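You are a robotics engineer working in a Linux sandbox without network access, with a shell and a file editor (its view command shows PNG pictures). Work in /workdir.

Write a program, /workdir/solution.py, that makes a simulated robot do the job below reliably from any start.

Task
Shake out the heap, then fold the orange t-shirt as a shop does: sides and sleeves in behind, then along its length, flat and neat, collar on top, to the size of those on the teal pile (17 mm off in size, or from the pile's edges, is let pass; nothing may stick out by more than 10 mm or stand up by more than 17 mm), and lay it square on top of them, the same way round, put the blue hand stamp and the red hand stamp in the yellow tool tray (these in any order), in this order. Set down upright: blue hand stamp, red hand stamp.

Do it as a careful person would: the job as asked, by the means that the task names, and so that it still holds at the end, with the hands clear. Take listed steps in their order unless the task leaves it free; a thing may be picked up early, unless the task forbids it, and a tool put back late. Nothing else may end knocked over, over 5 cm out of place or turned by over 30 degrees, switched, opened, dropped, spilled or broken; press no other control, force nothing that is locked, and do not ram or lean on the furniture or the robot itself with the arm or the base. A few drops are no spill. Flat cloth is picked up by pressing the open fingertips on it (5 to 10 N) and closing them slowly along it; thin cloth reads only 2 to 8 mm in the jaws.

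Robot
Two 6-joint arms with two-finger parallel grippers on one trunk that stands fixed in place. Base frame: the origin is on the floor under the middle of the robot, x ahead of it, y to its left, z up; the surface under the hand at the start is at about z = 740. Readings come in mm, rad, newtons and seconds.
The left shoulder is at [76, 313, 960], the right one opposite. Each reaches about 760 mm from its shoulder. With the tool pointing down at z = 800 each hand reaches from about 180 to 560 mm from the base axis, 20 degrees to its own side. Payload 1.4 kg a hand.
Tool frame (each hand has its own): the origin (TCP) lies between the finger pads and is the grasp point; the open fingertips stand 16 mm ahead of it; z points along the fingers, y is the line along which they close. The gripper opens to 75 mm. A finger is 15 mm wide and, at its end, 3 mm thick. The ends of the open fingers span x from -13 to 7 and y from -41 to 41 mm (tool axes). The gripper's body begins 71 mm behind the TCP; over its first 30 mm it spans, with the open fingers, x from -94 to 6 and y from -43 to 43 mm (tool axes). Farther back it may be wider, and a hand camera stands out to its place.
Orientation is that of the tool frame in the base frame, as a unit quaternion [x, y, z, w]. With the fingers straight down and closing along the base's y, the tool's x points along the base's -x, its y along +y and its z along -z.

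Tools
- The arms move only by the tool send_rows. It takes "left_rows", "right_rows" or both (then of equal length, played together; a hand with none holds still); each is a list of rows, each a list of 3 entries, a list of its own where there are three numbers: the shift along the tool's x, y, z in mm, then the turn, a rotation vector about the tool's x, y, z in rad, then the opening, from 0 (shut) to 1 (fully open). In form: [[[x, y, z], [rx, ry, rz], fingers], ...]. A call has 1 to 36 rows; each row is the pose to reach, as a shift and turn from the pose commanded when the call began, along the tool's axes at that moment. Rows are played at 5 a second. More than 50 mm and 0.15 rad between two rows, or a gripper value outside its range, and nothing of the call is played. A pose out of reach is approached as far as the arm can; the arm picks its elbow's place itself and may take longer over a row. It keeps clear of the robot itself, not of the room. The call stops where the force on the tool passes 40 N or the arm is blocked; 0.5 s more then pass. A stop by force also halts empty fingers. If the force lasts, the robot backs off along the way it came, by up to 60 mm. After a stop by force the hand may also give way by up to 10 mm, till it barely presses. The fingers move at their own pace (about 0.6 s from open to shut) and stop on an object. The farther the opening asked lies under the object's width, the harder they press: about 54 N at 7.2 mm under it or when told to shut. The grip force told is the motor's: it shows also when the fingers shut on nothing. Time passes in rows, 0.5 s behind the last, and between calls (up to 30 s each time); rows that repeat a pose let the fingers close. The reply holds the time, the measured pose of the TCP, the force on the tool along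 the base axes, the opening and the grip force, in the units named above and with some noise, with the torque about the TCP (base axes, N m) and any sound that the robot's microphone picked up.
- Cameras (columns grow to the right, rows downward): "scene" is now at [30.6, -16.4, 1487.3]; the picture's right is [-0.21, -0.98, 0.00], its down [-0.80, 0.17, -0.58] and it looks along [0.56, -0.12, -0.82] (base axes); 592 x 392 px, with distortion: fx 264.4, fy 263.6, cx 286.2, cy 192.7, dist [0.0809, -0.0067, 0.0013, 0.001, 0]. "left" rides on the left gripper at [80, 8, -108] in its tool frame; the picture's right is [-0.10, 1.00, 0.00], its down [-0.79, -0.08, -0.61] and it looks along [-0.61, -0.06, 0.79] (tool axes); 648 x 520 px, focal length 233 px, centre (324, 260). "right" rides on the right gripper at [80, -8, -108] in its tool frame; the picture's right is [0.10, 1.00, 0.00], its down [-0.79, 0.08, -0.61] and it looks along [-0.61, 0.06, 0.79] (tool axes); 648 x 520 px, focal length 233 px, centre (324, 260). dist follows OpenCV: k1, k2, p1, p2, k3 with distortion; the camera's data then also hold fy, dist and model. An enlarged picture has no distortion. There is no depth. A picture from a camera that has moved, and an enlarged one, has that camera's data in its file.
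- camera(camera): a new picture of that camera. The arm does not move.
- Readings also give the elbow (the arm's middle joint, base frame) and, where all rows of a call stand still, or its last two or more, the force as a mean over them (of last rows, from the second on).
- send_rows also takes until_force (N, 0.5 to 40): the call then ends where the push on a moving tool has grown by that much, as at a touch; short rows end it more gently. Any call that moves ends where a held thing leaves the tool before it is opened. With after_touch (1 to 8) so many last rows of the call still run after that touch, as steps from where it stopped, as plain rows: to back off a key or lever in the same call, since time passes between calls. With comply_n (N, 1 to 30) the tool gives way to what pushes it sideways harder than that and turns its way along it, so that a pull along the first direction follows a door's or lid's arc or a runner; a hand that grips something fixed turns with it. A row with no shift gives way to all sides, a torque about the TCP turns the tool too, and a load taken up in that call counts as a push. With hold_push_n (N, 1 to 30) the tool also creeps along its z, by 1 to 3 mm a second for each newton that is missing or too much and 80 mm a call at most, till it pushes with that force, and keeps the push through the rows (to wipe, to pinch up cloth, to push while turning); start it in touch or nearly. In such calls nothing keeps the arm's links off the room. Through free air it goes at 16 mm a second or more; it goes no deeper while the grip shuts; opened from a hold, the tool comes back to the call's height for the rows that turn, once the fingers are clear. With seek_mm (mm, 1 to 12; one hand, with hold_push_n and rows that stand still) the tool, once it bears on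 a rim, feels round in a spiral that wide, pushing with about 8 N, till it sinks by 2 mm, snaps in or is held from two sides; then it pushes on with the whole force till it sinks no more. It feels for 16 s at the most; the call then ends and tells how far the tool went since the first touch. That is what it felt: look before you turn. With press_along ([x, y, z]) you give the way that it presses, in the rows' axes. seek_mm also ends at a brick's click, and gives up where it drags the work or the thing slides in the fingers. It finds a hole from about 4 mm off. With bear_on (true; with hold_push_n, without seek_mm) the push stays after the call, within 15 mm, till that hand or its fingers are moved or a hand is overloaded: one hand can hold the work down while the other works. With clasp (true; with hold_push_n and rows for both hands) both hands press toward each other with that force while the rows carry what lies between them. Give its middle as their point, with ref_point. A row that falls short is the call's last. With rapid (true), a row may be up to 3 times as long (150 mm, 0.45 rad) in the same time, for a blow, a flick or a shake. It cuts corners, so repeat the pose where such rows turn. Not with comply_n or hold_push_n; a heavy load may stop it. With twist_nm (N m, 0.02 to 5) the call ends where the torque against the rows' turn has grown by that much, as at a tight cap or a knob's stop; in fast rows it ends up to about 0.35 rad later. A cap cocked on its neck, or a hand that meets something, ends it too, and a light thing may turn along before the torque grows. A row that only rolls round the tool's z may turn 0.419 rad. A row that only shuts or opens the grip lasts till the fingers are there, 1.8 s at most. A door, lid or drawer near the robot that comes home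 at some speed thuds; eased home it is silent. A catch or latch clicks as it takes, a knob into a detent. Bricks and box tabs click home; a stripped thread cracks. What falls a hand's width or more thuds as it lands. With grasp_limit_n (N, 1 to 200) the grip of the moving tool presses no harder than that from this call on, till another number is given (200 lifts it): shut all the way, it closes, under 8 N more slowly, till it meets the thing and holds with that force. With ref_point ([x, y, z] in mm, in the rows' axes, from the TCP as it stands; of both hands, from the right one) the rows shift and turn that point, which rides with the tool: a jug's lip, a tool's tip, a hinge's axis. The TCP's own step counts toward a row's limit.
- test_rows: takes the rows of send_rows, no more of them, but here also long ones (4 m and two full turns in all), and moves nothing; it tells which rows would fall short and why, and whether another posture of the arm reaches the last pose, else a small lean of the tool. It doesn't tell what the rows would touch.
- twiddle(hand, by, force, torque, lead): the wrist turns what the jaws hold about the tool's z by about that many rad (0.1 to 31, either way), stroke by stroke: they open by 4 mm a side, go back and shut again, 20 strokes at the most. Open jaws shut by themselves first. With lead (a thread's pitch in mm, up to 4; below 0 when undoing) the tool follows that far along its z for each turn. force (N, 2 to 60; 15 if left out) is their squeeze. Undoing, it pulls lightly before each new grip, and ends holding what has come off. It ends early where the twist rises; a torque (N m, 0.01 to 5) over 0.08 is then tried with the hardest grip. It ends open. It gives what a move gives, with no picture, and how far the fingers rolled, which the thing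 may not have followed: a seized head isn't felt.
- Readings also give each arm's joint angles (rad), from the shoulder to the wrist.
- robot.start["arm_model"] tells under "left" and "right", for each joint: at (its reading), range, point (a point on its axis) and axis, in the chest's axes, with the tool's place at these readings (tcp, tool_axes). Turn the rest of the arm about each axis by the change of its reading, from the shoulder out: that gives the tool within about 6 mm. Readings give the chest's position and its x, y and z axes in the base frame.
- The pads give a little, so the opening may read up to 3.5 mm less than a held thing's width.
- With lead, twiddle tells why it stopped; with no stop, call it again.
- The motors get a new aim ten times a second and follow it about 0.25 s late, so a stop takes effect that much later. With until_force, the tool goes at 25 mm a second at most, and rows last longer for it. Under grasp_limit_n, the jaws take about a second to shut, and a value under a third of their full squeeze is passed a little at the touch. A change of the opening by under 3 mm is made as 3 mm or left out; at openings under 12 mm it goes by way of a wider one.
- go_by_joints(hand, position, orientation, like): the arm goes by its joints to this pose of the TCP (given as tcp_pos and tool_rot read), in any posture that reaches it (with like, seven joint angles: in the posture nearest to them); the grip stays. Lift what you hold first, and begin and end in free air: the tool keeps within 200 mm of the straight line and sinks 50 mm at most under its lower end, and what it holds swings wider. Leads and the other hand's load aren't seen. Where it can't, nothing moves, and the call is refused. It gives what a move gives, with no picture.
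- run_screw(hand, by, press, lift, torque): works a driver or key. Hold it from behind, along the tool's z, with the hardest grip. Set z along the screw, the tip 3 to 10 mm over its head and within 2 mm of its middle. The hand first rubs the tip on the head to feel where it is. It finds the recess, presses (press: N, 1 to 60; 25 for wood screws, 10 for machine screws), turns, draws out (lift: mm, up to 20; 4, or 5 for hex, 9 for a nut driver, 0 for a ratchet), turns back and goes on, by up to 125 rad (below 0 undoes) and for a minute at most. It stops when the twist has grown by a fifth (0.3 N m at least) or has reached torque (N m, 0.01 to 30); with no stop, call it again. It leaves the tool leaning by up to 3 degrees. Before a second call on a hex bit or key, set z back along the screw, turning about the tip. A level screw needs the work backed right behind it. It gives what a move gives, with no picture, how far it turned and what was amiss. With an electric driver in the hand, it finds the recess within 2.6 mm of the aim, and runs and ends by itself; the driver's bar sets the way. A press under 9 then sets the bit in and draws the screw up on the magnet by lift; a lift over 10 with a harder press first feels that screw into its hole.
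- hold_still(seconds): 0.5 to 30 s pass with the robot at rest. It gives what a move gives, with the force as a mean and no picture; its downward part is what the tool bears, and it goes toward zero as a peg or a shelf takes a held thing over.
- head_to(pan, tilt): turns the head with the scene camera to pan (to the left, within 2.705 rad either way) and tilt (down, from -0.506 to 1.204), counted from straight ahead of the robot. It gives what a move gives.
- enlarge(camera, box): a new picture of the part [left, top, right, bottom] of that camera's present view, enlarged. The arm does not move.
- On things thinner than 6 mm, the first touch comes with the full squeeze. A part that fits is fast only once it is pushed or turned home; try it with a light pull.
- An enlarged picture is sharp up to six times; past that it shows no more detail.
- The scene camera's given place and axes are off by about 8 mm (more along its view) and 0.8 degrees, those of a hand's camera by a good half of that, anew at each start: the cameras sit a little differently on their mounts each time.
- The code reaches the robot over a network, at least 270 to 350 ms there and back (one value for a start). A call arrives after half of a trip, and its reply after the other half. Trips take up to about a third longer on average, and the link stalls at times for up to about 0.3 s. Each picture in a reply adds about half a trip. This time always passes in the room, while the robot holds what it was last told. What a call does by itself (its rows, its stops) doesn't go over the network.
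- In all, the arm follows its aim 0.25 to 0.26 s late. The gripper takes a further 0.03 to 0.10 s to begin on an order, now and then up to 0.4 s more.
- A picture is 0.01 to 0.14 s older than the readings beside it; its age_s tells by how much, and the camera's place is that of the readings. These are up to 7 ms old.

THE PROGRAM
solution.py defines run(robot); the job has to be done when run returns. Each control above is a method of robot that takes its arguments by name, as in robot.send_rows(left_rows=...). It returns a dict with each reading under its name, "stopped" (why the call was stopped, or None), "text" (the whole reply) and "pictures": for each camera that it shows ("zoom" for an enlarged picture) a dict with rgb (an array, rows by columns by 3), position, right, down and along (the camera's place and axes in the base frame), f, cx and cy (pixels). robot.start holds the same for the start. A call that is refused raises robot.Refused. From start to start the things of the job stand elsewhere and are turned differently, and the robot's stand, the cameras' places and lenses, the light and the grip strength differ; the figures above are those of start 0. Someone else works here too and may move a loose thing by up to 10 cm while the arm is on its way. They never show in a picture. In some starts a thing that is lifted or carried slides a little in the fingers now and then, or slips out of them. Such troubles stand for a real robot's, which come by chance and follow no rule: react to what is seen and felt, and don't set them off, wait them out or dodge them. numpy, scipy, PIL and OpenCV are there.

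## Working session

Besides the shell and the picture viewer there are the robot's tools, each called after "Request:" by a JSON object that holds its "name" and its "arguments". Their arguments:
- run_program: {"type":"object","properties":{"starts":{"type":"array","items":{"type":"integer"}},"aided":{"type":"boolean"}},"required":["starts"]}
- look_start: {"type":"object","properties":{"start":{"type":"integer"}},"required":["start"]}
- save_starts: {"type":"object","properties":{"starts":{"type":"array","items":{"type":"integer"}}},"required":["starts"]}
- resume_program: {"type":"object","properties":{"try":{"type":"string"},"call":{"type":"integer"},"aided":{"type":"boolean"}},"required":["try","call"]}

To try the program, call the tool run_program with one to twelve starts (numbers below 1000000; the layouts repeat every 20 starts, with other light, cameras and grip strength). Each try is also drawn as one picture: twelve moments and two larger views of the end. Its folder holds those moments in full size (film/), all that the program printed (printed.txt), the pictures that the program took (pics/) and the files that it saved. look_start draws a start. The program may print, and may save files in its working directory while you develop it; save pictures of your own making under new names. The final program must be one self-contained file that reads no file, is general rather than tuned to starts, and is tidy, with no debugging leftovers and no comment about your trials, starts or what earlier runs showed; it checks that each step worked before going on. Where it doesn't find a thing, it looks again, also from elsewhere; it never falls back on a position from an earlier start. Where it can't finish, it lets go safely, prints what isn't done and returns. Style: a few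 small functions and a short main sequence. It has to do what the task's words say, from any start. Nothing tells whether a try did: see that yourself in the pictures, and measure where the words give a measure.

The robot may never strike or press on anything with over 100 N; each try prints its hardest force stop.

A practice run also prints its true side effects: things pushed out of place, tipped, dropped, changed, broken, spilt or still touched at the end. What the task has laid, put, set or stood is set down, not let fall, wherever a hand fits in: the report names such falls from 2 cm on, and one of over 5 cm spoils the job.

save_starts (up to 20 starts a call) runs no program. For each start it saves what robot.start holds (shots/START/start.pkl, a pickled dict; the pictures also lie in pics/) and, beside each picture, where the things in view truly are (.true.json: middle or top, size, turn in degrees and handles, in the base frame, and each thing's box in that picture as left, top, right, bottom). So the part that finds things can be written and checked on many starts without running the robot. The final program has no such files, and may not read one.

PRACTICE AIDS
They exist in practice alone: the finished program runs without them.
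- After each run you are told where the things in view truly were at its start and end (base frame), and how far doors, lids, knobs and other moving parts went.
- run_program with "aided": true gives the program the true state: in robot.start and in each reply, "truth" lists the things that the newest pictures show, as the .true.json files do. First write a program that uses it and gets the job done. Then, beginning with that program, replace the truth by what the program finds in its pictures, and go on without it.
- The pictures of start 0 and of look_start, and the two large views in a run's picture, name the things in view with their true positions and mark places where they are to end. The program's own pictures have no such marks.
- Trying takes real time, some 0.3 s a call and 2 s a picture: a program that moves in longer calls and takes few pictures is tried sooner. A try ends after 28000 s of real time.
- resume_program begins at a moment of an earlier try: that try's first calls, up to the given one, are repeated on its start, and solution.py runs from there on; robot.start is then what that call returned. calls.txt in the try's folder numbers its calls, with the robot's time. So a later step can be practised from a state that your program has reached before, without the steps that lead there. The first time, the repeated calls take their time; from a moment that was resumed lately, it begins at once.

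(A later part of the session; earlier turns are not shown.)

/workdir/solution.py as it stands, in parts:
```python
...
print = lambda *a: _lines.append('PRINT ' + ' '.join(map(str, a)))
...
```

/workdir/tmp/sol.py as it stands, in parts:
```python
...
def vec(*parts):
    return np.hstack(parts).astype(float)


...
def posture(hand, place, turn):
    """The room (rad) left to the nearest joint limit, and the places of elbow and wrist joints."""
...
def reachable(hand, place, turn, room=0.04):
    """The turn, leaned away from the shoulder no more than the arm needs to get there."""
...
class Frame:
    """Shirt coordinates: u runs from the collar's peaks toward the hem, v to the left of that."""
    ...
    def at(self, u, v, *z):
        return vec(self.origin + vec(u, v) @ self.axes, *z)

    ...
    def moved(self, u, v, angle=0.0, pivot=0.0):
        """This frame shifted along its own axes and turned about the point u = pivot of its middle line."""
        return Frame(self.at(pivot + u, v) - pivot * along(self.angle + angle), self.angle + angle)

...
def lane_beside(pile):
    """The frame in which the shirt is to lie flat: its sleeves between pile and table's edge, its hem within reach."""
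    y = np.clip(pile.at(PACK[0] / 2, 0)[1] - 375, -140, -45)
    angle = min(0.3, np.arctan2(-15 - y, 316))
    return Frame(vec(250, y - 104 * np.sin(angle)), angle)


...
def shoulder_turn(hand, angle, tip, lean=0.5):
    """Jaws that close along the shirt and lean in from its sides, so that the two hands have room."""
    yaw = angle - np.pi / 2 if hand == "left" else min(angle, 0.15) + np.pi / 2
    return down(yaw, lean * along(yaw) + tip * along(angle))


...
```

```bash
cd /workdir && cat src/b_see.py src/c_shake.py
```

```text
# ---------------------------------------------------------------- seeing

COLOURS = {     # tests on log(red / green) and log(green / blue)
    "orange": lambda a, b: (a > 0.25) & (a > b) & (a < 0.9) & (b > 0.03),
    "teal": lambda a, b: (a < -0.25) & (b > -0.22) & (b < 0.15),
    "yellow": lambda a, b: (b > 0.9) & (a > 0) & (a < 0.45),
    "blue": lambda a, b: (a < -0.15) & (b < -0.25),
    "red": lambda a, b: (a > 0.45) & (b < 0.4 * a),
}


def log_colour(rgb):
    light = np.log(cv2.GaussianBlur(rgb.astype(np.float32), (0, 0), 0.8) + 4)
    return light[..., :2] - light[..., 1:], light[..., 1]


def grey_of(rgb):
    tint, light = log_colour(rgb)
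    return np.median(tint[(np.abs(tint).max(-1) < 0.25) & (light > np.percentile(light, 30))], 0)


def project(picture, points):
    ray = np.asarray(points, float) - picture["position"]
    depth = np.maximum(ray @ picture["along"], 1e-3)
    x, y = ray @ picture["right"] / depth, ray @ picture["down"] / depth
    if picture.get("dist") is not None:
        (k1, k2, p1, p2, k3), r = picture["dist"], x * x + y * y
        gain = 1 + k1 * r + k2 * r**2 + k3 * r**3
        x, y = x * gain + 2 * p1 * x * y + p2 * (r + 2 * x * x), y * gain + p1 * (r + 2 * y * y) + 2 * p2 * x * y
    return np.stack([picture["cx"] + picture["f"] * x, picture["cy"] + picture.get("fy", picture["f"]) * y], -1)


def largest(mask):
    count, labels, sizes, _ = cv2.connectedComponentsWithStats(mask.astype(np.uint8))
    return labels == 1 + sizes[1:, cv2.CC_STAT_AREA].argmax() if count > 1 else mask


class Map:
    """A picture as seen from above on the plane at height z; rows run along x and columns along y."""
    CELL = 1.5

    def __init__(self, picture, area, z):
        self.picture, self.origin, self.z = picture, vec(area[0], area[2]), z
        self.xy = np.stack(np.meshgrid(np.arange(*area[:2], self.CELL), np.arange(*area[2:], self.CELL), indexing="ij"), -1)
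        self.pixel = project(picture, np.dstack([self.xy, np.full(self.xy.shape[:2], z)])).astype(np.float32)
        self.seen = self.warp(picture.get("free", np.ones(picture["rgb"].shape[:2]))) > 0.5
        tint, light = log_colour(picture["rgb"])
        self.tint, self.light = np.moveaxis(tint - picture["grey"], -1, 0), self.warp(light)

    def warp(self, layer):
        return cv2.remap(layer.astype(np.float32), self.pixel, None, cv2.INTER_LINEAR)

    def mask(self, colour):
        return self.warp(COLOURS[colour](*self.tint)) > 0.5

    def thing(self, colour):
        """The largest patch of that colour, without its holes."""
        return ndimage.binary_fill_holes(largest(ndimage.binary_opening(self.mask(colour) & self.seen, np.ones((2, 2)))))

    def area(self, mask):
        return mask.sum() * self.CELL**2

    def sample(self, layer, points):
        cells = np.moveaxis((points - self.origin) / self.CELL, -1, 0)
        return ndimage.map_coordinates(layer.astype(np.float32), cells, order=1)

    def outline(self, mask):
        contours = cv2.findContours(mask.astype(np.uint8), cv2.RETR_EXTERNAL, cv2.CHAIN_APPROX_NONE)[0]
        return self.origin + max(contours, key=len)[:, 0, ::-1] * self.CELL


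def around(spot, reach):
    return spot[0] - reach, spot[0] + reach, spot[1] - reach, spot[1] + reach


def head_picture(rig, area, heights=(TABLE, PILE_TOP)):
    corners = project(rig.scene, [(x, y, z) for x in area[:2] for y in area[2:] for z in heights])
    size = vec(rig.scene["rgb"].shape[1::-1]) - 1
    box = vec(np.clip(corners.min(0), 0, size), np.clip(corners.max(0), 0, size)).astype(int).tolist()
    picture = rig.call("enlarge", camera="scene", box=box)["pictures"]["zoom"]
    return {**picture, "grey": rig.grey.get("scene"), "position": picture["position"] + rig.nearer * rig.scene["along"]}


def hand_picture(rig, hand):
    """The hand camera's picture in the head camera's frame, with the part that the gripper leaves free."""
    picture = rig.call("camera", camera=hand)["pictures"][hand]
    turn = rig.reading(hand)[1]
    picture = {**picture, "grey": rig.grey.get(hand), "free": np.ones(picture["rgb"].shape[:2], np.uint8),
               "position": picture["position"] + turn.apply(rig.mount[hand]) - rig.offset[hand]}
    half = rig.gap(hand) / 2
    shapes = [[(x, side * (half + y), z) for x, y, z in ((8, -2, 19), (8, 7, 19), (-14, -2, 19), (12, -3, -72),
                                                         (12, 45, -72), (-40, -3, -72), (-40, 45, -72))] for side in (1, -1)]
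    for shape in shapes:
        pixels = project(picture, rig.place(hand) + turn.apply(np.array(shape) - TIP))
        cv2.fillConvexPoly(picture["free"], cv2.convexHull(pixels.astype(np.int32)), 0)
    picture["free"][int(picture["cy"] + 0.3 * picture["f"]):] = 0
    return picture


def fingertip_pixel(picture, expected):
    """The point of the dark finger that reaches up into the picture near the expected pixel."""
    left, top = np.round(expected).astype(int) - 28
    patch = cv2.GaussianBlur(picture["rgb"].max(-1).astype(np.float32), (0, 0), 0.8)[top:top + 74, left:left + 57]
    rows, columns = np.nonzero(largest(patch < np.mean(np.percentile(patch, [8, 75]))))
    return vec(left + columns[rows <= rows.min() + 2].mean(), top + rows.min())


def calibrate_hand(rig, hand):
    """Sets the hand camera's place right by the two fingertips; False where they do not show clearly."""
    picture, turn = hand_picture(rig, hand), rig.reading(hand)[1]
    rig.grey[hand] = grey_of(picture["rgb"][:int(picture["cy"])])
    tips = rig.place(hand) + turn.apply([vec(4, side * (rig.gap(hand) / 2 + 2.5), 16) - TIP for side in (1, -1)])
    seen = [fingertip_pixel(picture, pixel) for pixel in project(picture, tips)]
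    fit = optimize.least_squares(lambda shift: (project(picture, tips - shift) - seen).ravel(), np.zeros(3))
    note("tips", hand, fit.x, fit.fun)  #dbg
    if np.abs(fit.fun).max() > 1.6 or np.linalg.norm(fit.x) > 22:
        return False
    rig.mount[hand] += turn.inv().apply(fit.x)
    return True


def aim_head(rig, pan):
    rig.call("head_to", pan=pan, tilt=1.05)
    rig.scene = rig.call("camera", camera="scene")["pictures"]["scene"]


def calibrate(rig):
    """Sets the hand cameras right over bare table, and the head camera's distance by the pile's known size."""
    hands = list(SIDE)
    for x, y in ((440, 0), (480, -50), (380, 30)):
        if hands:
            rig.move({hand: Goal(vec(x, y + (30 if hand == "left" else -200), 950), down(), OPEN) for hand in hands}, REST)
            hands = [hand for hand in hands if not calibrate_hand(rig, hand)]
    park(rig)
    aim_head(rig, 0.0)
    rig.grey["scene"] = grey_of(head_picture(rig, WORK_AREA)["rgb"])
    pile = look(rig, "teal", PILE_LAYERS, STOCK_AREA)
    scale = np.sqrt(pile.area(pile.shape) / PILE_AREA)
    rig.nearer = np.clip((1 - 1 / scale) * (PILE_TOP - rig.scene["position"][2]) / rig.scene["along"][2], -60, 60)
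    note("scale", f"{scale:.3f}", rig.nearer)  #dbg


def look(rig, colour="orange", heights=(CLOTH,), area=WORK_AREA, least=8000):
    """Map with the largest thing of a colour, cut to what it covers at all the heights; else it looks about."""
    for pan in (None, 0.4, -0.4, 0.0):
        if pan is not None:
            area = WHOLE_TABLE
            aim_head(rig, pan)
        picture = head_picture(rig, area)
        views = [Map(picture, area, z) for z in heights]
        view = views[-1]
        view.shape = np.logical_and.reduce([layer.thing(colour) for layer in views])
        if view.area(view.shape) > least:
            view.edge, view.middle = view.outline(view.shape), view.xy[view.shape].mean(0)
            return view
    raise Mishap(f"nothing {colour} is to be seen")


def shift_seen(rig, hand, view, spot, spread=28, reach=36):
    """How far from the head camera's view the hand camera sees the shirt round the spot, and the share that differs.

    Table that raised cloth may hide counts less, and so does a match far from the hand's usual offset.
    """
    close, sight = Map(hand_picture(rig, hand), around(spot, 2 * spread + reach), CLOTH), rig.sight(hand)
    border = int(reach / Map.CELL)
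    cells = close.xy[border:-border, border:-border]
    cloth, *raised = [view.sample(view.shape, cells + z * sight[:2] / sight[2]) for z in range(0, 25, 3)]
    weight = np.exp(-((cells - spot)**2).sum(-1) / (2 * spread**2)) * np.where((np.max(raised, 0) > 0.5) & (cloth < 0.5), 0.3, 1)
    weight, known = weight.astype(np.float32), close.seen.astype(np.float32)
    agree = cv2.matchTemplate((2 * close.mask("orange").astype(np.float32) - 1) * known, (2 * cloth - 1) * weight, cv2.TM_CCORR)
    total = cv2.matchTemplate(known, weight, cv2.TM_CCORR)
    differ = np.where(total > 0.3 * weight.sum(), 0.5 - 0.5 * agree / np.maximum(total, 1), 1)
    shifts = (np.moveaxis(np.indices(differ.shape), 0, -1) - border) * Map.CELL
    unusual = ((rig.offset[hand][:2] + shifts - rig.usual_offset(hand))**2).sum(-1) / reach**2
    doubt = 0.03 if not rig.found[hand] else 0.1 if sight[2] > STEEP else 0.25
    best = np.unravel_index((differ + doubt * unusual).argmin(), differ.shape)
    note("register", hand, shifts[best], "differ", f"{differ[best]:.3f}", "offset", rig.offset[hand], "hand off spot", rig.place(hand)[:2] - spot - shifts[best])  #dbg
    draw(close, "reg" + hand[0], [spot + shifts[best], rig.place(hand)], [view.edge + shifts[best]], 2)  #dbg
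    return shifts[best], differ[best]


def white_print(view):
    """What shows of the badge and the lettering on the shirt's front."""
    redness, band = view.warp(view.tint[0]), np.abs(view.xy[..., 1] - view.middle[1]) < 90
    white = band & (redness < 0.7 * np.median(redness[view.shape])) & (view.light > np.median(view.light[view.shape]) + 0.2)
    rows = np.flatnonzero((view.shape & band).any(1))
    white[:rows[0]] = white[rows[-1]:] = False
    return white & (white.sum(1, keepdims=True) > 4)


def face_up(view):
    """Whether the print shows with plain cloth beyond it; on a flap that lies over the back, the collar's seams are there."""
    white = view.xy[white_print(view)]
    if len(white) < 40:
        return False
    beyond = np.stack(np.meshgrid(white[:, 0].max() + np.arange(6, 84, 1.5), np.median(white[:, 1]) + np.arange(-68, 68, 1.5)), -1)
    seams, grain = np.percentile(view.sample(ndimage.black_tophat(view.light, 5), beyond), [97, 70])
    note("lettering", len(white), seams / grain)  #dbg
    return seams < 3.2 * grain


class Frame:
    """Shirt coordinates: u runs from the collar's peaks toward the hem, v to the left of that."""

    def __init__(self, origin, angle):
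        self.origin, self.angle = origin, angle
        self.axes = np.array([along(angle), leftward(along(angle))])

    def at(self, u, v, *z):
        return vec(self.origin + vec(u, v) @ self.axes, *z)

    def local(self, points):
        return (points - self.origin) @ self.axes.T

    def moved(self, u, v, angle=0.0, pivot=0.0):
        """This frame shifted along its own axes and turned about the point u = pivot of its middle line."""
        return Frame(self.at(pivot + u, v) - pivot * along(self.angle + angle), self.angle + angle)

    def span(self, edge, axis, stations):
        """Least and greatest u (axis 0) or v (axis 1) of an outline, at each station of the other coordinate."""
        points = self.local(edge)
        cuts = [points[np.abs(points[:, 1 - axis] - station) < 3, axis] for station in stations]
        if any(len(cut) == 0 for cut in cuts):
            raise Mishap("the shirt does not lie as expected")
        return np.array([(cut.min(), cut.max()) for cut in cuts])

    def fitted(self, edge, stations):
        """This frame moved onto the outline: midway between its sides at the stations, and to its collar."""
        frame = self
        for _ in range(2):
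            slope, middle = stats.theilslopes(frame.span(edge, 1, stations).mean(1), stations, method="joint")[:2]
            frame = frame.moved(0, middle, np.arctan(slope))
            frame = frame.moved(np.mean([frame.span(edge, 0, side * np.arange(30, 71, 5))[:, 0].min() for side in (1, -1)]), 0)
        return frame


def farthest(edge, near, direction, within):
    points = edge[np.linalg.norm(edge - near, axis=1) < within]
    if len(points) == 0:
        raise Mishap("the cloth is not where it was left")
    return points[points @ direction > (points @ direction).max() - 1.5].mean(0)


def find_hem(view):
    """The left and right corner and the outward normal of a far edge that is as long and square as the hem; or None."""
    best = (0.0, None, None)
    deep, wide = np.meshgrid(np.arange(-72, 25, 6.0), np.arange(-180, 181, 6.0), indexing="ij")
    inside, outside = (deep < -10) & (np.abs(wide) < 142), (deep > 10) | (np.abs(wide) > 172)
    corner, points = 1 + 3 * (np.abs(wide) > 110), view.edge[::6]
    for first in points:
        for second in points[(np.abs(np.linalg.norm(points - first, axis=1) - 305) < 25) & (points[:, 1] < first[1] - 230)]:
            across = unit(first - second)
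            cloth = view.sample(view.shape, (first + second) / 2 - deep[..., None] * leftward(across) + wide[..., None] * across)
            score = min(np.average(cloth[inside], weights=corner[inside]), 1 - np.average(cloth[outside], weights=corner[outside]))
            best = max(best, (score, first, second), key=lambda found: found[0])
    score, first, second = best
    note("hem score", f"{score:.3f}", first, second)  #dbg
    if score < 0.93:
        return None
    across = unit(first - second)
    out = -leftward(across)
    return farthest(view.edge, first, unit(out + across), 35), farthest(view.edge, second, unit(out - across), 35), out


def stitched(view, left, right, out):
    """Whether the dark line of the hem's seam runs along both halves of that edge, so that it is not tucked under."""
    depth = np.arange(-45, 16.0)
    cuts = (left + (right - left) * np.linspace(0.08, 0.92, 60)[:, None])[:, None] + depth[:, None] * out
    cuts = cuts + ndimage.gaussian_filter1d(view.sample(view.shape, cuts).sum(1) - 45, 3, mode="nearest")[:, None, None] * out
    dip = view.sample(view.light, cuts) - (view.sample(view.light, cuts + 4 * out) + view.sample(view.light, cuts - 4 * out)) / 2
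    halves = np.median(dip.reshape(2, 30, -1), 1)[:, (depth > -28) & (depth < -8)].min(1)
    note("stitch", (halves * 100).round())  #dbg
    return halves.max() < -0.035


# ---------------------------------------------------------------- handling cloth

# A kind of pinch: the jaws' opening, the least gap that means a catch, the heights of the cloth's edge, the press in N,
# how far (rad) the outer finger dips, whether the hand camera can guide it, what the cloth lies on and where to look.
Pinch = namedtuple("Pinch", "gap least heights force dip guided floor area", defaults=(TABLE, WORK_AREA))
AT_EDGE = Pinch(38, 1.2, (CLOTH,), 8, 0.14, True)
AT_SHOULDERS = Pinch(66, 2.9, (CLOTH + 5,), 7, 0.1, True)
AT_PACK = Pinch(60, 5.0, (CLOTH + 12,), 8, 0.16, False)
ANYWHERE = Pinch(56, 1.2, (CLOTH + 10,), 8, 0.0, False, TABLE, WHOLE_TABLE)
OTHER_DIPS = (0, -0.1, 0.11, -0.19)


def press_and_close(rig, view, hand, spot, level, kind):
    """Presses the open fingertips on the spot, guided by the hand's camera where it can see, and closes them slowly."""
    slope = rig.sight(hand)[2] * kind.guided

    def miss(trust):
        if trust and slope > GRAZING:
            shift, differ = shift_seen(rig, hand, view, spot)
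            if differ < 0.25:
                rig.offset[hand][:2] += trust * shift
            elif slope > STEEP:
                rig.found[hand], rig.offset[hand] = rig.found[hand][:-1], np.zeros(3)
                raise Mishap("the cloth is not where it was seen")
        return vec(spot - rig.place(hand)[:2], 0)

    def sink(force):
        return pressing(hand, vec(spot, level), rig.aim[hand].turn, force)

    rise, error = [], miss(slope > STEEP)
    touch = vec(rig.goal(hand)[:2], level)
    for trust in (1, 0.7, 0.6):
        touch += error * (0.8 if rise else 1)
        rig.move(*rise, {hand: Goal(touch + (0, 0, 24))}, {hand: Goal(touch + (0, 0, 9))},
                 {hand: Goal(touch + sink(kind.force)), "step": 5}, REST)
        push = rig.state[hand + "_wrist_force"][2]
        if push > 3:
            rig.offset[hand][2] = np.clip(rig.reading(hand)[0][2] - level, -5, 5)
        error = miss(trust)
        touch = vec((rig.goal(hand) - sink(kind.force))[:2], level)
        if np.linalg.norm(error) < 6 or not kind.guided:
            break
        rise = [{hand: Goal(touch + (0, 0, 28))}]
    for share in (1, 0.7, 0.5):
        deep = touch + share * sink(kind.force + 0.7 * np.clip(kind.force - push, -4, 6))
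        with contextlib.suppress(Mishap):
            closing = [{hand: Goal(deep - (0, 0, 1 - gap / 30), gap=gap)} for gap in np.arange(rig.gap(hand) - 7, 12, -7)]
            rig.move({hand: Goal(deep), "step": 5}, *closing, {hand: Goal(gap=0)}, REST, {hand: Goal(touch)})
            note("pinched", hand, "miss", error[:2], "z", rig.place(hand)[2], "gap", rig.gap(hand), "offset", rig.offset[hand], "view", rig.sight(hand)[2], "knack", rig.misses[hand], "push", push)  #dbg
            break
    if slope > STEEP and hand in holding(rig):
        rig.found[hand].append(rig.offset[hand][:2].copy())


def hovering(rig, hand, spot, line, turn, kind):
    """The hand's goal just over a spot, with another dip for each pinch that it has missed, and the height of touch."""
    jaw = unit(turn.apply([0, 1, 0])[:2])
    turn = leaning(-OTHER_DIPS[rig.misses[hand] % len(OTHER_DIPS)] * jaw * np.sign(jaw @ line)) * turn
    level = kind.floor + 1 + max(turn.apply([x, y, 0])[2] for x in (-5, 5) for y in (-kind.gap / 2, kind.gap / 2))
    return Goal(vec(spot, level + 26), turn, kind.gap), level


def pinch_with(rig, view, hand, spot, line, turn, kind):
    """One hand's pinch; where it catches too little, it tries once more, farther in."""
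    for again in (False, True):
        goal, level = hovering(rig, hand, spot - 6 * again * line, line, turn, kind)
        if again:
            rig.move({hand: Goal(gap=kind.gap)}, rig.shifted(vec(0, 0, 40), [hand], rows=2), {hand: goal}, REST)
        press_and_close(rig, view, hand, goal.place[:2], level, kind)
        if (0.88 if again else 1) * kind.least < rig.gap(hand) < 20:
            return
        rig.misses[hand] += int(rig.gap(hand) < 1.2)
    raise Mishap(f"the {hand} hand did not get hold of the cloth")


def pinch(rig, choose, kind=AT_EDGE, turns=None):
    """Pinches the cloth up at the {hand: (spot, line toward its edge)} that choose(view) gives; looks anew after misses."""
    for _ in range(3):
        view = look(rig, heights=kind.heights, area=kind.area)
        spots = choose(view)
        rig.offset.update({hand: vec(rig.usual_offset(hand), 0) for hand in spots})
        chosen = turns or pinch_turns(rig, spots, kind.dip)
        goals = {hand: hovering(rig, hand, *spots[hand], chosen[hand], kind)[0] for hand in spots}
        draw(view, "pinch", [spot for spot, _ in spots.values()]); tell()  #dbg
        try:
            for hand in spots:
                rig.catch_up(hand)
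            rig.move({hand: goal._replace(place=np.maximum(goal.place, (300, -999, 0)) + (0, SIDE[hand] * 60, 120)) for hand, goal in goals.items()},
                     {hand: Goal(goal.place + (0, 0, 64)) for hand, goal in goals.items()}, goals, REST)
            for hand in spots:
                pinch_with(rig, view, hand, *spots[hand], chosen[hand], kind)
            return
        except Mishap as mishap:
            print("Mishap in pinch:", mishap)  #dbg
            let_go(rig, spots)
    raise Mishap("the cloth could not be pinched up")


def holding(rig):
    return [hand for hand in SIDE if rig.aim[hand].gap == 0 and rig.gap(hand) > 0.5]


def check_hold(rig, hands=SIDE):
    if not set(hands) <= set(holding(rig)):
        raise Mishap("the cloth slipped from the fingers")


def let_go(rig, hands=SIDE):
    """Opens the hands where they are, lifts them off and parks them; arms that hinder each other first move apart."""
    for _ in range(3):
        with contextlib.suppress(Mishap):
            return rig.move({hand: Goal(gap=max(36, rig.aim[hand].gap)) for hand in hands}, REST, rig.shifted(vec(0, 0, 40), hands, rows=2),
                            {hand: Goal(vec(rig.goal(hand)[:2], max(900, rig.goal(hand)[2] + 40))) for hand in hands},
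                            {hand: parked(hand) for hand in hands})
        for hand in hands:
            with contextlib.suppress(Mishap):
                rig.move(rig.shifted(vec(0, SIDE[hand] * 60, 10), [hand], rows=3))
    raise Mishap("the hands cannot get clear")


# ---------------------------------------------------------------- shaking out

def pair(x, y, z, width, turn=0.0, toe=None, **pace):
    """Both hands, so far apart about a middle, on a line that is turned from the y axis."""
    half = vec(leftward(along(turn)) * width / 2, 0)
    return {**{hand: Goal(vec(x, y, z) + side * half, None if toe is None else down(turn / 2 - side * toe))
               for hand, side in SIDE.items()}, **pace}


def left_turned(leg, turn):
    return {**leg, "left": Goal(leg["left"].place, turn)}


def shake(rig, x, y, z, width):
    rig.move(*[pair(x + swing, y, z, width, step=140) for swing in (60, -60, 60, -60, 60, -60, 0)], {"rows": 3}, rapid=True)
    check_hold(rig)


def hang(rig, x, y, z, width, widest):
    """Lifts the held cloth clear, draws it taut and shakes it; gives the distance between the hands."""
    apart = rig.goal("left") - rig.goal("right")
    turn, start = bearing(apart) - np.pi / 2, np.linalg.norm(apart)
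    width = max(240, min(start + 60, width))
    rig.move(rig.shifted(vec(0, 0, 70), rows=3), pair(400, y + 30 * abs(turn), 1000, min(start, width), 0.55 * turn, 0.3),
             pair(x, y, z, width, toe=0.25))
    check_hold(rig)
    while width < widest:
        width += 30
        rig.move(pair(x, y, z, width), REST)
        pull = sum(side * (rig.goal(hand) - rig.place(hand))[1] for hand, side in SIDE.items())
        if pull > 17:
            width -= pull - 10
            break
    shake(rig, x, y, z, width)
    return width


def lay_down(rig, y, width):
    """Draws the hanging cloth down flat, its lower edge farthest from the robot and in the head camera's sight."""
    rig.move(pair(620, y, 1140, width), pair(545, y, 1030, width, step=140), pair(340, y, 845, width, step=100),
             left_turned(pair(270, y, 770, width, toe=0.7), down(-0.7, (0, -0.4))), rapid=True)


def put_down(rig, y):
    """After a mishap: lays cloth that still hangs from a hand on the table, and parks the hands."""
    if any(rig.place(hand)[2] > 880 for hand in holding(rig)):
        y -= 110 * sum(SIDE[hand] for hand in holding(rig))
        with contextlib.suppress(Mishap):
            rig.move({hand: Goal(vec(np.maximum(rig.goal(hand)[:2], (330, -999)), 1100)) for hand in SIDE}, pair(400, y, 1170, 300, toe=0.25))
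            lay_down(rig, y, 300)
    let_go(rig)


def outermost(view, directions):
    """For {hand: direction} the spots just inside the outline's farthest point in that direction that the hand reaches."""
    def within_reach(hand):
        return view.edge[(np.linalg.norm(view.edge - SHOULDER[hand][:2], axis=1) < 645) & (view.edge[:, 0] > 205)]

    return {hand: (farthest(within_reach(hand), view.middle, out, 999) - 11 * out, out) for hand, out in directions.items()}


def heap_ends(view):
    apart = np.linalg.norm(view.edge[:, None] - view.edge[None], axis=-1)
    ends = sorted(view.edge[list(np.unravel_index(apart.argmax(), apart.shape))], key=lambda end: -end @ vec(0.3, 1))
    return outermost(view, {hand: side * unit(ends[0] - ends[1]) for hand, side in SIDE.items()})


def sleeve_tips(view):
    return outermost(view, {hand: unit(vec(-0.2, side)) for hand, side in SIDE.items()})


def hem_corners(view):
    hem = find_hem(view)
    if not hem:
        raise Mishap("the hem does not lie free")
    across = unit(hem[0] - hem[1])
    return {hand: (corner - 9 * side * across - 9 * hem[2], unit(side * across + 0.3 * hem[2]))
            for (hand, side), corner in zip(SIDE.items(), hem)}


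def fetch(rig, y, pile):
    """The nearer hand takes the cloth by its middle, wherever it lies, and lays it out across the lane."""
    def middle(view):
        return view.xy.reshape(-1, 2)[ndimage.distance_transform_edt(view.shape).argmax()]

    spot = middle(look(rig, area=WHOLE_TABLE))
    hand, side = ("left", 1) if spot[1] > 0 else ("right", -1)
    on_pile = (np.abs(pile.local(spot) - (PACK[0] / 2, 0)) < np.add(PACK, 50) / 2).all()
    kind = ANYWHERE._replace(floor=PILE_TOP, heights=(PILE_TOP + 15,)) if on_pile else ANYWHERE
    pinch(rig, lambda view: {hand: (middle(view), leftward(outward(hand, spot)))}, kind)
    rig.move(rig.shifted(vec(0, 0, 70), [hand], rows=3), {hand: Goal(vec(max(spot[0], 330), spot[1], 1170), down())},
             *[{hand: Goal(vec(380, y + side * v, z))} for v, z in ((-130, 1170), (-110, 1050), (110, 775))])
    let_go(rig)


def turn_round(rig):
    """Lays the held edge down along x and takes it again with the hands exchanged."""
    def turned(y, z, share):
        leg = pair(425, y, z, 340 - 100 * share, 1.75 * share)
        return {"left": Goal(leg["left"].place, down(-0.3 - 0.5 * share, (0, -0.8 * share))),
                "right": Goal(leg["right"].place, down(0.3 + 0.8 * share, share * vec(-0.15, 0.2)))}

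    def ends(view):
        outs = {hand: unit(vec(side, 0.7)) for hand, side in SIDE.items()}
        return {hand: (farthest(view.edge, left_at[hand], out, 70) - 12 * out, out) for hand, out in outs.items()}

    rig.move(rig.shifted(vec(30, 0, 70), rows=3), turned(-130, 1120, 0), {"rows": 3}, turned(-160, 1080, 0.45),
             turned(-170, 940, 0.7), turned(-95, 830, 0.92), turned(-10, 775, 1), turned(0, 760, 1))
    left_at = {"left": rig.place("right")[:2], "right": rig.place("left")[:2]}
    let_go(rig)
    pinch(rig, ends)


def open_up(rig, y, turned):
    """Shakes the held shirt and lays it down, from hold to hold, till it lies on its face with the hem free."""
    tucked = 0
    for _ in range(9):
        lay_down(rig, y, hang(rig, 400, y, 1170, 340, 460))
        view = look(rig)
        draw(view, "laid"); tell()  #dbg
        hem = find_hem(view)
        if hem and not turned and face_up(view):
            turn_round(rig)
            turned = True
        elif hem and stitched(view, *hem):
            return let_go(rig)
        elif hem and tucked < 2:
            tucked += 1
        else:
            hand = "left" if farthest(view.edge, view.middle, vec(1, 0), 999)[1] > y else "right"
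            let_go(rig, [hand])
            pinch(rig, lambda view: outermost(view, {hand: unit(vec(1, 0.4 * SIDE[hand]))}))
            tucked, turned = 0, False
    raise Mishap("the shirt does not come open")


def lay_flat(rig, lane):
    """Takes the shirt up by its hem and swings it down, collar first, till it lies open; gives its frame, None if face up."""
    def over(u, z, **pace):
        return pair(*lane.at(u, 0), z, 300, lane.angle, **pace)

    pinch(rig, hem_corners)
    hang(rig, 340, lane.at(170, 0)[1], 1250, 240, 300)
    lane = lane.moved(-np.mean([rig.offset[hand][0] for hand in SIDE]), 0)
    for attempt in range(3):
        if attempt:
            rig.move(over(380, 830), over(200, 1100), over(100, 1250))
            shake(rig, *lane.at(100, 0), 1250, 300)
        rig.move(over(170, 1240), {"rows": 2}, over(-20, 1200, step=100), over(95, 1060, step=110),
                 over(380, 810, step=110), over(418, 758, rows=3), rapid=True)
        check_hold(rig)
        view = look(rig)
        frame = lane.fitted(view.edge, np.arange(220, 361, 20))
        width = np.median(np.diff(frame.span(view.edge, 1, np.arange(220, 361, 20))))
        length = frame.span(view.edge, 0, vec(-40, 0, 40))[:, 1].max()
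        reach = frame.local(view.edge)[:, 1]
        draw(view, "flat", [frame.at(0, 0), frame.at(436, 0), rig.place("left"), rig.place("right")]); tell(); note("flat", frame.origin, frame.angle, "lane", lane.origin, lane.angle, "width", width, "length", length, "sleeves", reach.max(), reach.min(), "area", view.area(view.shape), "white", view.area(white_print(view)))  #dbg
        if view.area(white_print(view)) > 800:
            return None
        if 305 < width < 345 and length > 400 and min(reach.max(), -reach.min()) > (175 if attempt else 195):
            let_go(rig)
            return frame
    raise Mishap("the shirt does not lie flat")


def lane_beside(pile):
    """The frame in which the shirt is to lie flat: its sleeves between pile and table's edge, its hem within reach."""
    y = np.clip(pile.at(PACK[0] / 2, 0)[1] - 375, -140, -45)
    angle = min(0.3, np.arctan2(-15 - y, 316))
    return Frame(vec(250, y - 104 * np.sin(angle)), angle)


def shake_out(rig, lane):
    """Takes the held shirt to lying flat on its face in the lane; gives its frame."""
    for turned in (False, True):
        if turned:
            let_go(rig)
            pinch(rig, sleeve_tips)
            turn_round(rig)
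        open_up(rig, lane.at(104, 0)[1] - 15, turned)
        frame = lay_flat(rig, lane)
        if frame:
            return frame
    raise Mishap("the shirt keeps lying face up")
```

```bash
cd /workdir && cat src/e_stamps.py; cat tmp/dry6.py; cat tmp/ev2.py; cat tmp/k10.py; cat tmp/k12.py
```

```text
# ---------------------------------------------------------------- the stamps

CROSSWISE = 1.6     # the roll at which the hand reaches farthest and its camera stays high


def stamp_turn(spot, lean, roll):
    out = outward("left", spot)
    return down(bearing(out) + roll, lean * out)


def lean_for(spots, roll):
    """How far the left hand has to lean to reach stamps at all these spots."""
    turns = [reachable("left", vec(spot, KNOB + 20), stamp_turn(spot, 0, roll), 0.06) for spot in spots]
    return max(np.arccos(min(1, -turn.apply([0, 0, 1])[2])) for turn in turns)


def on_knob(spot, grip, above=0.0):
    """The left hand, with its grip's lean and roll, so far above the knob of a stamp that stands at the spot."""
    turn = stamp_turn(spot, *grip)
    return Goal(vec(spot, KNOB + above) + turn.apply([0, 0, TIP[2]]), turn)


def come_down(rig, goal, lag, start=24):
    """Brings the left hand to the goal from straight above, so that it lags alike each time; gives that lag."""
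    rig.move({"left": goal._replace(place=goal.place + lag + (0, 0, start)), "step": 30}, {"left": Goal(goal.place + lag), "step": 9}, REST)
    return np.clip(rig.goal("left") - rig.place("left"), -13, 13)


def see_stamp(rig, colour, near):
    """Where the hand camera sees the stamp, and the points of other things that stand round it."""
    close = Map(hand_picture(rig, "left"), around(near, 150), HANDLE)
    handle = close.thing(colour)
    if close.area(handle) < 100:
        raise Mishap(f"the {colour} stamp is not under the hand")
    others = np.any([close.mask(other) for other in COLOURS if other not in (colour, "orange")], 0) & close.seen
    others = ndimage.binary_opening(others & ~ndimage.binary_dilation(handle, iterations=4), np.ones((4, 4)))
    draw(close, "stamp", [close.xy[handle].mean(0), rig.place("left")], k=2); note("stamp", colour, near, close.xy[handle].mean(0) - near, close.area(handle), "hand", rig.place("left"), (truth(colour) or {}).get("centre"))  #dbg
    return close.xy[handle].mean(0), close.xy[others]


def free_roll(spot, others):
    """A roll, best crosswise to the arm, at which the open fingers come down round the stamp clear of other things."""
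    def crowding(roll):
        u, v = Frame(spot, bearing(outward("left", spot)) + roll).local(others).T
        return (np.hypot(u, np.maximum(np.abs(v) - 30, 0)) < 15).sum() + 8 * abs(roll - CROSSWISE)

    return min(CROSSWISE - 0.4 * np.arange(8), key=crowding)


def take_stamp(rig, colour, spot, target):
    """Follows the stamp with the hand camera, feels for its height and grips its knob; gives its place and the grip."""
    rig.offset["left"][:], roll, lag = 0, CROSSWISE, np.zeros(3)
    rig.catch_up("left")
    rig.move({"left": on_knob(spot, (lean_for([spot, target], roll), roll), 130)._replace(gap=60)})
    for _ in range(4):
        grip = lean_for([spot, target], roll), roll
        lag = come_down(rig, on_knob(spot, grip, 48), lag)
        last, (spot, others) = spot, see_stamp(rig, colour, spot)
        roll = min(roll, free_roll(spot, others))
        if np.linalg.norm(spot - last) < 15 and roll == grip[1]:
            break
    beside = vec((on_knob(spot, grip).place + lag)[:2], MAT + 2 + 30 * abs(stamp_turn(spot, *grip).apply([0, 1, 0])[2]))
    rig.move({"left": Goal(beside + (0, 0, 60))}, {"left": Goal(beside + (0, 0, 12)), "step": 16},
             {"left": Goal(beside + pressing("left", beside, stamp_turn(spot, *grip), 5)), "step": 5}, REST)
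    rig.offset["left"][2] = np.clip(rig.reading("left")[0][2] - beside[2], -14, 14)
    note("felt", rig.offset["left"][2], "grip", grip)  #dbg
    for slack in (4, 5, 6, 8):
        lag = 0.25 * lag + 0.75 * come_down(rig, on_knob(spot, grip), lag)
        spot = see_stamp(rig, colour, spot)[0]
        note("closing", on_knob(spot, grip).place - rig.place("left"))  #dbg
        if np.abs(on_knob(spot, grip).place - rig.place("left")).max() < slack:
            break
    else:
        raise Mishap(f"the hand does not get round the {colour} stamp")
    rig.move({"left": Goal(gap=34)}, {"left": Goal(gap=0)}, {"rows": 2})
    note("gripped", rig.gap("left"))  #dbg
    if not 12 < rig.gap("left") < 26:
        raise Mishap(f"the hand did not close on the {colour} stamp")
    return spot, grip


def fit_tray(picture, near):
    """The frame, with u along its length, in which the tray's outline best covers the yellow at its foot and rim."""
    foot, rim = (Map(picture, around(near, 240), z) for z in (MAT, TRAY_RIM))
    vote = ((2 * (foot.thing("yellow") & rim.thing("yellow")) - 1) * (foot.seen & rim.seen)).astype(np.float32)
    cells, best = (np.moveaxis(np.indices((145, 145)), 0, -1) - 72) * Map.CELL, (0, None)
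    for angle in np.arange(-1.5, 1.6, 0.06):
        inside = (np.abs(Frame(0, angle).local(cells)) < np.divide(TRAY, 2) - 3).all(-1)
        _, score, _, (column, row) = cv2.minMaxLoc(cv2.matchTemplate(vote, inside.astype(np.float32), cv2.TM_CCORR))
        best = max(best, (score / inside.sum(), Frame(rim.xy[row + 72, column + 72], angle)), key=lambda found: found[0])
    note("tray", best[1] and (best[1].origin, best[1].angle), "score", best[0], (truth("tool tray") or {}).get("centre"))  #dbg
    if best[0] < 0.08:
        raise Mishap("the tray is not where it was seen")
    return best[1]


def find_tray(rig):
    view = look(rig, "yellow", (MAT, TRAY_RIM), STOCK_AREA)
    return fit_tray(view.picture, view.middle)


def find_stamp(rig, colour):
    return look(rig, colour, (HANDLE,), STOCK_AREA, 150).middle


def carry_stamp(rig, grip, spot, above):
    """Lifts the held stamp so far above the mat and carries it over the spot."""
    high = on_knob(spot, grip, above).place + np.clip(rig.goal("left") - rig.place("left"), -13, 13) * (1, 1, 0)
    rig.move({"left": Goal(vec(rig.goal("left")[:2], high[2] + 8)), "rows": 3}, REST)
    high[2] += np.clip(rig.goal("left") - rig.place("left"), -13, 13)[2]
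    rig.move({"left": Goal(high, stamp_turn(spot, *grip)), "step": 30}, REST)
    if rig.gap("left") < 8:
        raise Mishap("the stamp slipped from the fingers")


def stand_stamp(rig, grip, spot, standing, height):
    """Lowers the held stamp from that height till it stands at the spot, opens the hand and parks it."""
    lag = come_down(rig, on_knob(spot, grip, standing + 14), rig.goal("left") - rig.place("left"), height - 14)
    come_down(rig, on_knob(spot, grip, standing - 4), lag * (0.7, 0.7, 1), 16)
    note("stood at", rig.place("left") - on_knob(spot, grip, standing).place)  #dbg
    rig.move({"left": Goal(gap=44)}, {"rows": 2}, rig.shifted(vec(0, 0, 70), ["left"], rows=3),
             rig.shifted(vec(0, 0, 150), ["left"]), {"left": parked("left")})


def in_tray(tray, spot):
    return (np.abs(tray.local(spot)) < np.divide(TRAY, 2) - 10).all()


def put_stamp(rig, colour, other, u):
    """Stands one stamp in the tray, at u along it, carrying it higher where the other one is in the way."""
    target, neighbour = find_tray(rig).at(u, 0), find_stamp(rig, other)
    spot, grip = take_stamp(rig, colour, find_stamp(rig, colour), target)
    held = rig.place("left")[2] - on_knob(spot, grip).place[2]
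    height = 56 if np.linalg.norm(np.linspace(spot, target, 30) - neighbour, axis=1).min() < 38 else 38
    standing = held + TRAY_FLOOR - MAT
    try:
        for _ in range(3):
            carry_stamp(rig, grip, target, standing + height)
            last, target = target, fit_tray(hand_picture(rig, "left"), target).at(u, 0)
            if np.linalg.norm(target - last) < 20:
                break
        stand_stamp(rig, grip, target, standing, height)
    except Mishap:
        if "left" in holding(rig):
            carry_stamp(rig, grip, spot, held + height)
            stand_stamp(rig, grip, spot, held, height)
        raise
    note("stamp now", find_tray(rig).local(find_stamp(rig, colour)))  #dbg
    if not in_tray(find_tray(rig), find_stamp(rig, colour)):
        raise Mishap(f"the {colour} stamp does not stand in the tray")


"""kinematic check of the paths with made-up views"""
import sys; sys.path.insert(0,'/workdir/tmp'); sys.path.insert(0,'/workdir')
from dry2 import *
import cv2
def shape_view(poly,z=744):
    m=S.Map.__new__(S.Map); area=(100,900,-450,600); m.origin=S.vec(area[0],area[2]); m.z=z
    m.xy=np.stack(np.meshgrid(np.arange(*area[:2],1.5),np.arange(*area[2:],1.5),indexing='ij'),-1)
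    mask=np.zeros(m.xy.shape[:2],np.uint8); cv2.fillPoly(mask,[((np.array(poly)-m.origin)/1.5)[:,::-1].astype(np.int32)],1)
    m.shape=mask>0; m.edge=m.outline(m.shape); m.middle=m.xy[m.shape].mean(0); return m
half=[(12,0),(0,50),(29,92),(104,240),(191,207),(179,164),(436,164)]
flat=half+[(u,-v) for u,v in half[::-1]]
strip=[(0,92),(436,92),(436,-92),(0,-92)]
packp=[(0,92),(228,92),(228,-92),(0,-92)]
S.zoom=lambda *a,**k:None; S.draw=lambda *a,**k:None; S.tell=lambda:None
S.shift_seen=lambda *a,**k:(np.zeros(2),0.0); S.hand_picture=lambda *a:None; S.show=lambda *a:None
S.pressing=lambda *a:np.zeros(3); S.white_print=lambda v:np.zeros((5,5),bool); S.VARIANT.update(side=int(sys.argv[1]),tip=0.55); S.shot=lambda *a:None; S.truth=lambda *a:None
for n,py in ((0,330),(4,239),(15,289),(5,397)):
    f=Fake(n); rig=S.Rig(f); S.park(rig); print('=== start',n)
    pile=S.Frame(S.vec(320+114,py),np.pi); lane=S.lane_beside(pile); y=lane.at(104,0)[1]-15
    def step(name,fn):
        c=f.calls; t=f.t; r=fn()
        if '-v' in sys.argv or n==0: print('   ^',name,'calls',c+1,f.calls,'t',round(f.t-t))
        return r
    def views(*polys):
        v=[shape_view(p) for p in polys]; S.look=lambda *a,**k: v.pop(0) if len(v)>1 else v[0]
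    heap=[(412,-203),(360,-154),(250,-250),(238,-307),(320,-340)]; f.thick=1.8
    for poly in (heap,[pile.at(*p) for p in packp]):
        views(poly); step('fetch',lambda:S.fetch(rig,y+15,pile))
    views(heap)
    step('heap',lambda:S.pinch(rig,S.heap_ends)); step('hang',lambda:S.lay_down(rig,y,S.hang(rig,400,y,1170,340,460)))
    views([(250,0),(578,10),(585,-220),(280,-220)])
    step('turn',lambda:S.turn_round(rig)); step('hang',lambda:S.lay_down(rig,y,S.hang(rig,400,y,1170,340,460))); S.let_go(rig)
    S.find_hem=lambda v:(S.vec(560,y+150),S.vec(560,y-150),S.vec(1,0))
    views([lane.at(*p) for p in flat])
    fr=step('lay',lambda:S.lay_flat(rig,lane))
    views(*([[lane.at(*p) for p in flat]]*3+[[lane.at(*p) for p in strip]])*2)
    fr=step('sides',lambda:S.fold_sides(rig,fr))
    views([lane.at(*p) for p in strip],[lane.at(*p) for p in [(0,92),(280,92),(280,-92),(0,-92)]]); f.thick=4
    pk,hem=step('length',lambda:S.fold_length(rig,fr))
    views([pk.at(*p) for p in packp]); f.thick=7
    step('side',lambda:S.EXTRA(rig,'pack',pk))
    L=step('lift',lambda:S.lift_pack(rig,pk,hem))
    views([pile.at(u-12,v) for u,v in packp],[pile.at(u+8,v) for u,v in packp],[pile.at(*p) for p in packp])
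    step('pile',lambda:S.lay_on_pile(rig,pile,*L)); step('pat',lambda:S.pat_flat(rig,pile)); S.check_on_pile(rig,pile)
    S.hand_picture=lambda *a:{'rgb':np.zeros((4,4,3),np.uint8)}
    step('peek',lambda:S.EXTRA(rig,'final',pile))
    f.thick=18
    for sp,u,oth in (((620,230),18,np.zeros((0,2))),((527,240),-42,np.zeros((0,2))),((556,274),-42,np.array([(x,y) for x in range(490,660,2) for y in range(296,330,2)])),((640,270),18,np.array([(x,y) for x in range(490,690,2) for y in range(292,330,2)]))):
        tray=S.Frame(S.vec(610,350),0); S.fit_tray=lambda *a:tray; S.see_stamp=lambda r,c,near:(near,oth)
        S.find_tray=lambda r:tray; st=[S.vec(560,200),S.vec(sp)]; S.find_stamp=lambda r,c:st.pop(0) if st else tray.at(u,0)
        step(f'stamp {sp}',lambda:S.put_stamp(rig,'red','blue',u))
import glob,re,sys
for d in sorted(glob.glob(f'/workdir/runs/{sys.argv[1]}_start*'),key=lambda d:int(d.split('start')[-1])):
    t=0;n=0; out=[]
    for l in open(d+'/log.txt'):
        m=re.match(r'\[(\d+)\|\d+\].* t=([\d.]+)',l)
        if m:
            n=int(m[1]); t=float(m[2])
            if 'stopped in' in l: out.append(f'STOP@{n}'+('(left tool)' if 'left the tool' in l else '(force)'))
            if 'out of reach' in l: out.append(f'OOR@{n}('+re.search(r'(\w+) hand out',l)[1][0]+' '+re.search(r'\(row \d+: (.*?);',l)[1][-12:]+' '+re.search(r'short by ([\d.]+)',l)[1]+')')
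            continue
        w=l.split()
        if not w: continue
        if w[0]=='PRINT': out.append(f'\n    !!{t:.0f}s@{n} '+' '.join(w[1:])[:80]+'\n    ')
        elif w[0]=='pinched': out.append(w[1][0]+w[w.index('gap')+1][:-1])
        elif w[0]=='hem': out.append('H'+w[2][:4])
        elif w[0]=='VARIANT': out.append(' '.join(w[1:]))
        elif w[0]=='flat': out.append(f'FLAT@{n}/{t:.0f}s('+' '.join(x.split('.')[0] for x in w[w.index('width')+1:] if x[-1].isdigit() )+')')
        elif w[0] in('strip','pack','final','land:','catch','stood','gripped'): out.append(w[0].upper()+f'@{n}')
        elif w[0]=='TOP': out.append(w[1]+' '+w[2])
        elif w[0]=='corner': out.append('c'+w[1][0]+re.search(r'(-?[\d.]+) *\]',l)[1].split('.')[0])
        elif w[0]=='Traceback': out.append('TB')
        elif 'Error' in w[0]: out.append(l.strip()[:80])
    print(d[-3:],' '.join(out))
"""k10.py RUN name z: top-down views aligned to the hem half's/pile's frame"""
import sys,re,glob,pickle,os; sys.path.insert(0,'tmp')
from sol import *
class Fake(Rig):
    def __init__(s): pass
    def call(s,name,**k): return s.reply
tiles=[]
for d in sorted(glob.glob(f'runs/{sys.argv[1]}_start*')):
    L=pickle.load(open(d+'/log.pkl','rb')); S=pickle.load(open(d+'/rig.pkl','rb'))
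    keys=sorted(k for k in S if k!='scene'); rig=Fake(); vars(rig).update(pickle.loads(S[keys[-1]])[0]); rig.scene=S['scene']
    kept=[pickle.loads(S[k])[1] for k in keys]; K=[k for k in kept if 'hem' in k]
    if not K: continue
    K=K[0]; col=[]
    for name in sys.argv[2:]:
        fs=sorted(glob.glob(d+f'/*_z_{name}.png'))
        if not fs: col.append(np.zeros((300,270,3),np.uint8)); continue
        n=int(os.path.basename(fs[0])[:3])+1; rig.reply=L[n][1]; pic=head_picture(rig,WORK_AREA)
        onp=name in('left','final')
        if onp:
            p=[t for t in L[n][1]['truth'] if 'teal t' in t['name']][0] if 'truth' in L[n][1] else None
            fr=Frame(*K['pile']); z=806
        else:
            fr=Frame(*K['frame']); fr=fr.moved(fr.local(K['hem'])[:,0].mean()-50,0); z=756
        u,v=np.meshgrid(np.arange(-35,265.),np.arange(-135,135.),indexing='ij')
        P=fr.origin+np.stack([u,v],-1)@fr.axes
        im=cv2.remap(pic['rgb'],project(pic,np.dstack([P,np.full(u.shape,z)])).astype(np.float32),None,1)[...,::-1].copy()
        cv2.rectangle(im,(41,35),(229,264),(255,255,0),1); cv2.putText(im,d[-3:]+' '+name,(2,12),0,0.45,(255,255,255),1)
        if not onp:
            for q in fr.local(K['hem']): cv2.circle(im,(int(q[1]+135),int(q[0]+35)),3,(255,0,0),-1)
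        col.append(im)
    tiles.append(np.vstack(col))
while len(tiles)%6: tiles.append(tiles[0]*0)
cv2.imwrite('tmp/s.png',np.vstack([np.hstack(tiles[i:i+6]) for i in range(0,len(tiles),6)]))
import sys,re,glob,pickle,os; sys.path.insert(0,'tmp')
from sol import *
class Fake(Rig):
    def __init__(s): pass
    def call(s,name,**k): return s.reply
tiles=[]
for d in sorted(glob.glob(f'runs/{sys.argv[1]}_start*')):
    L=pickle.load(open(d+'/log.pkl','rb')); S=pickle.load(open(d+'/rig.pkl','rb')); txt=open(d+'/log.txt').read()
    keys=sorted(k for k in S if k!='scene'); rig=Fake(); vars(rig).update(pickle.loads(S[keys[-1]])[0]); rig.scene=S['scene']
    m=re.search(r'strip \[ *([-\d.]+) +([-\d.]+) *\] ([-\d.]+)',txt)
    if not m: continue
    fr=Frame(vec(float(m[1]),float(m[2])),float(m[3])); col=[]
    for name in sys.argv[2:]:
        top={'strip':450,'flat':450}.get(name,330)
        fs=sorted(glob.glob(d+f'/*_z_{name}.png'))
        if not fs: col.append(np.zeros((top+10,270,3),np.uint8)); continue
        n=int(os.path.basename(fs[0])[:3])+1; rig.reply=L[n][1]; pic=head_picture(rig,WORK_AREA)
        u,v=np.meshgrid(np.arange(top,-10.,-1),np.arange(135,-135.,-1),indexing='ij')
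        P=fr.origin+np.stack([u,v],-1)@fr.axes
        im=cv2.remap(pic['rgb'],project(pic,np.dstack([P,np.full(u.shape,748.)])).astype(np.float32),None,1)[...,::-1].copy()
        for x in (41,229): cv2.line(im,(x,0),(x,999),(255,255,0),1)
        cv2.putText(im,d[-3:]+' '+name,(2,12),0,0.45,(255,255,255),1); col.append(im)
    tiles.append(np.vstack(col))
while len(tiles)%6: tiles.append(tiles[0]*0)
im=np.vstack([np.hstack(tiles[i:i+6]) for i in range(0,len(tiles),6)])
cv2.imwrite('tmp/s.png',cv2.resize(im,None,fx=0.85,fy=0.85,interpolation=cv2.INTER_AREA))
```

```bash
cd /workdir && cp solution.py tmp/sol.py && cat > tmp/r1.py <<'E'
import sys; sys.path.insert(0,'tmp')
from sol import *
for py in (239,265,289,311,330,346,397):
    pile=Frame(vec(320+114,py),np.pi); lane=lane_beside(pile)
    print(py,lane.origin,round(lane.angle,2))
    for du,dv in ((0,0),(-15,0),(0,-20)):
      fr=lane.moved(du,dv)
      for u,z,tip in ((30,870,0.15),(-25,910,0.1)):
        row=[]
        for lean in (0.5,0.6,0.7,0.8,0.9,1.0):
            p=fr.at(u,-73,z); t=shoulder_turn('right',fr.angle,tip,lean)
            r=reachable('right',p,t); row.append(f"{posture('right',p,t)[0]:.2f}/{(r*t.inv()).magnitude():.2f}")
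        print('   ',du,dv,u,p.round(),' '.join(row))
E
python3 tmp/r1.py
```

```text
(no output)
```

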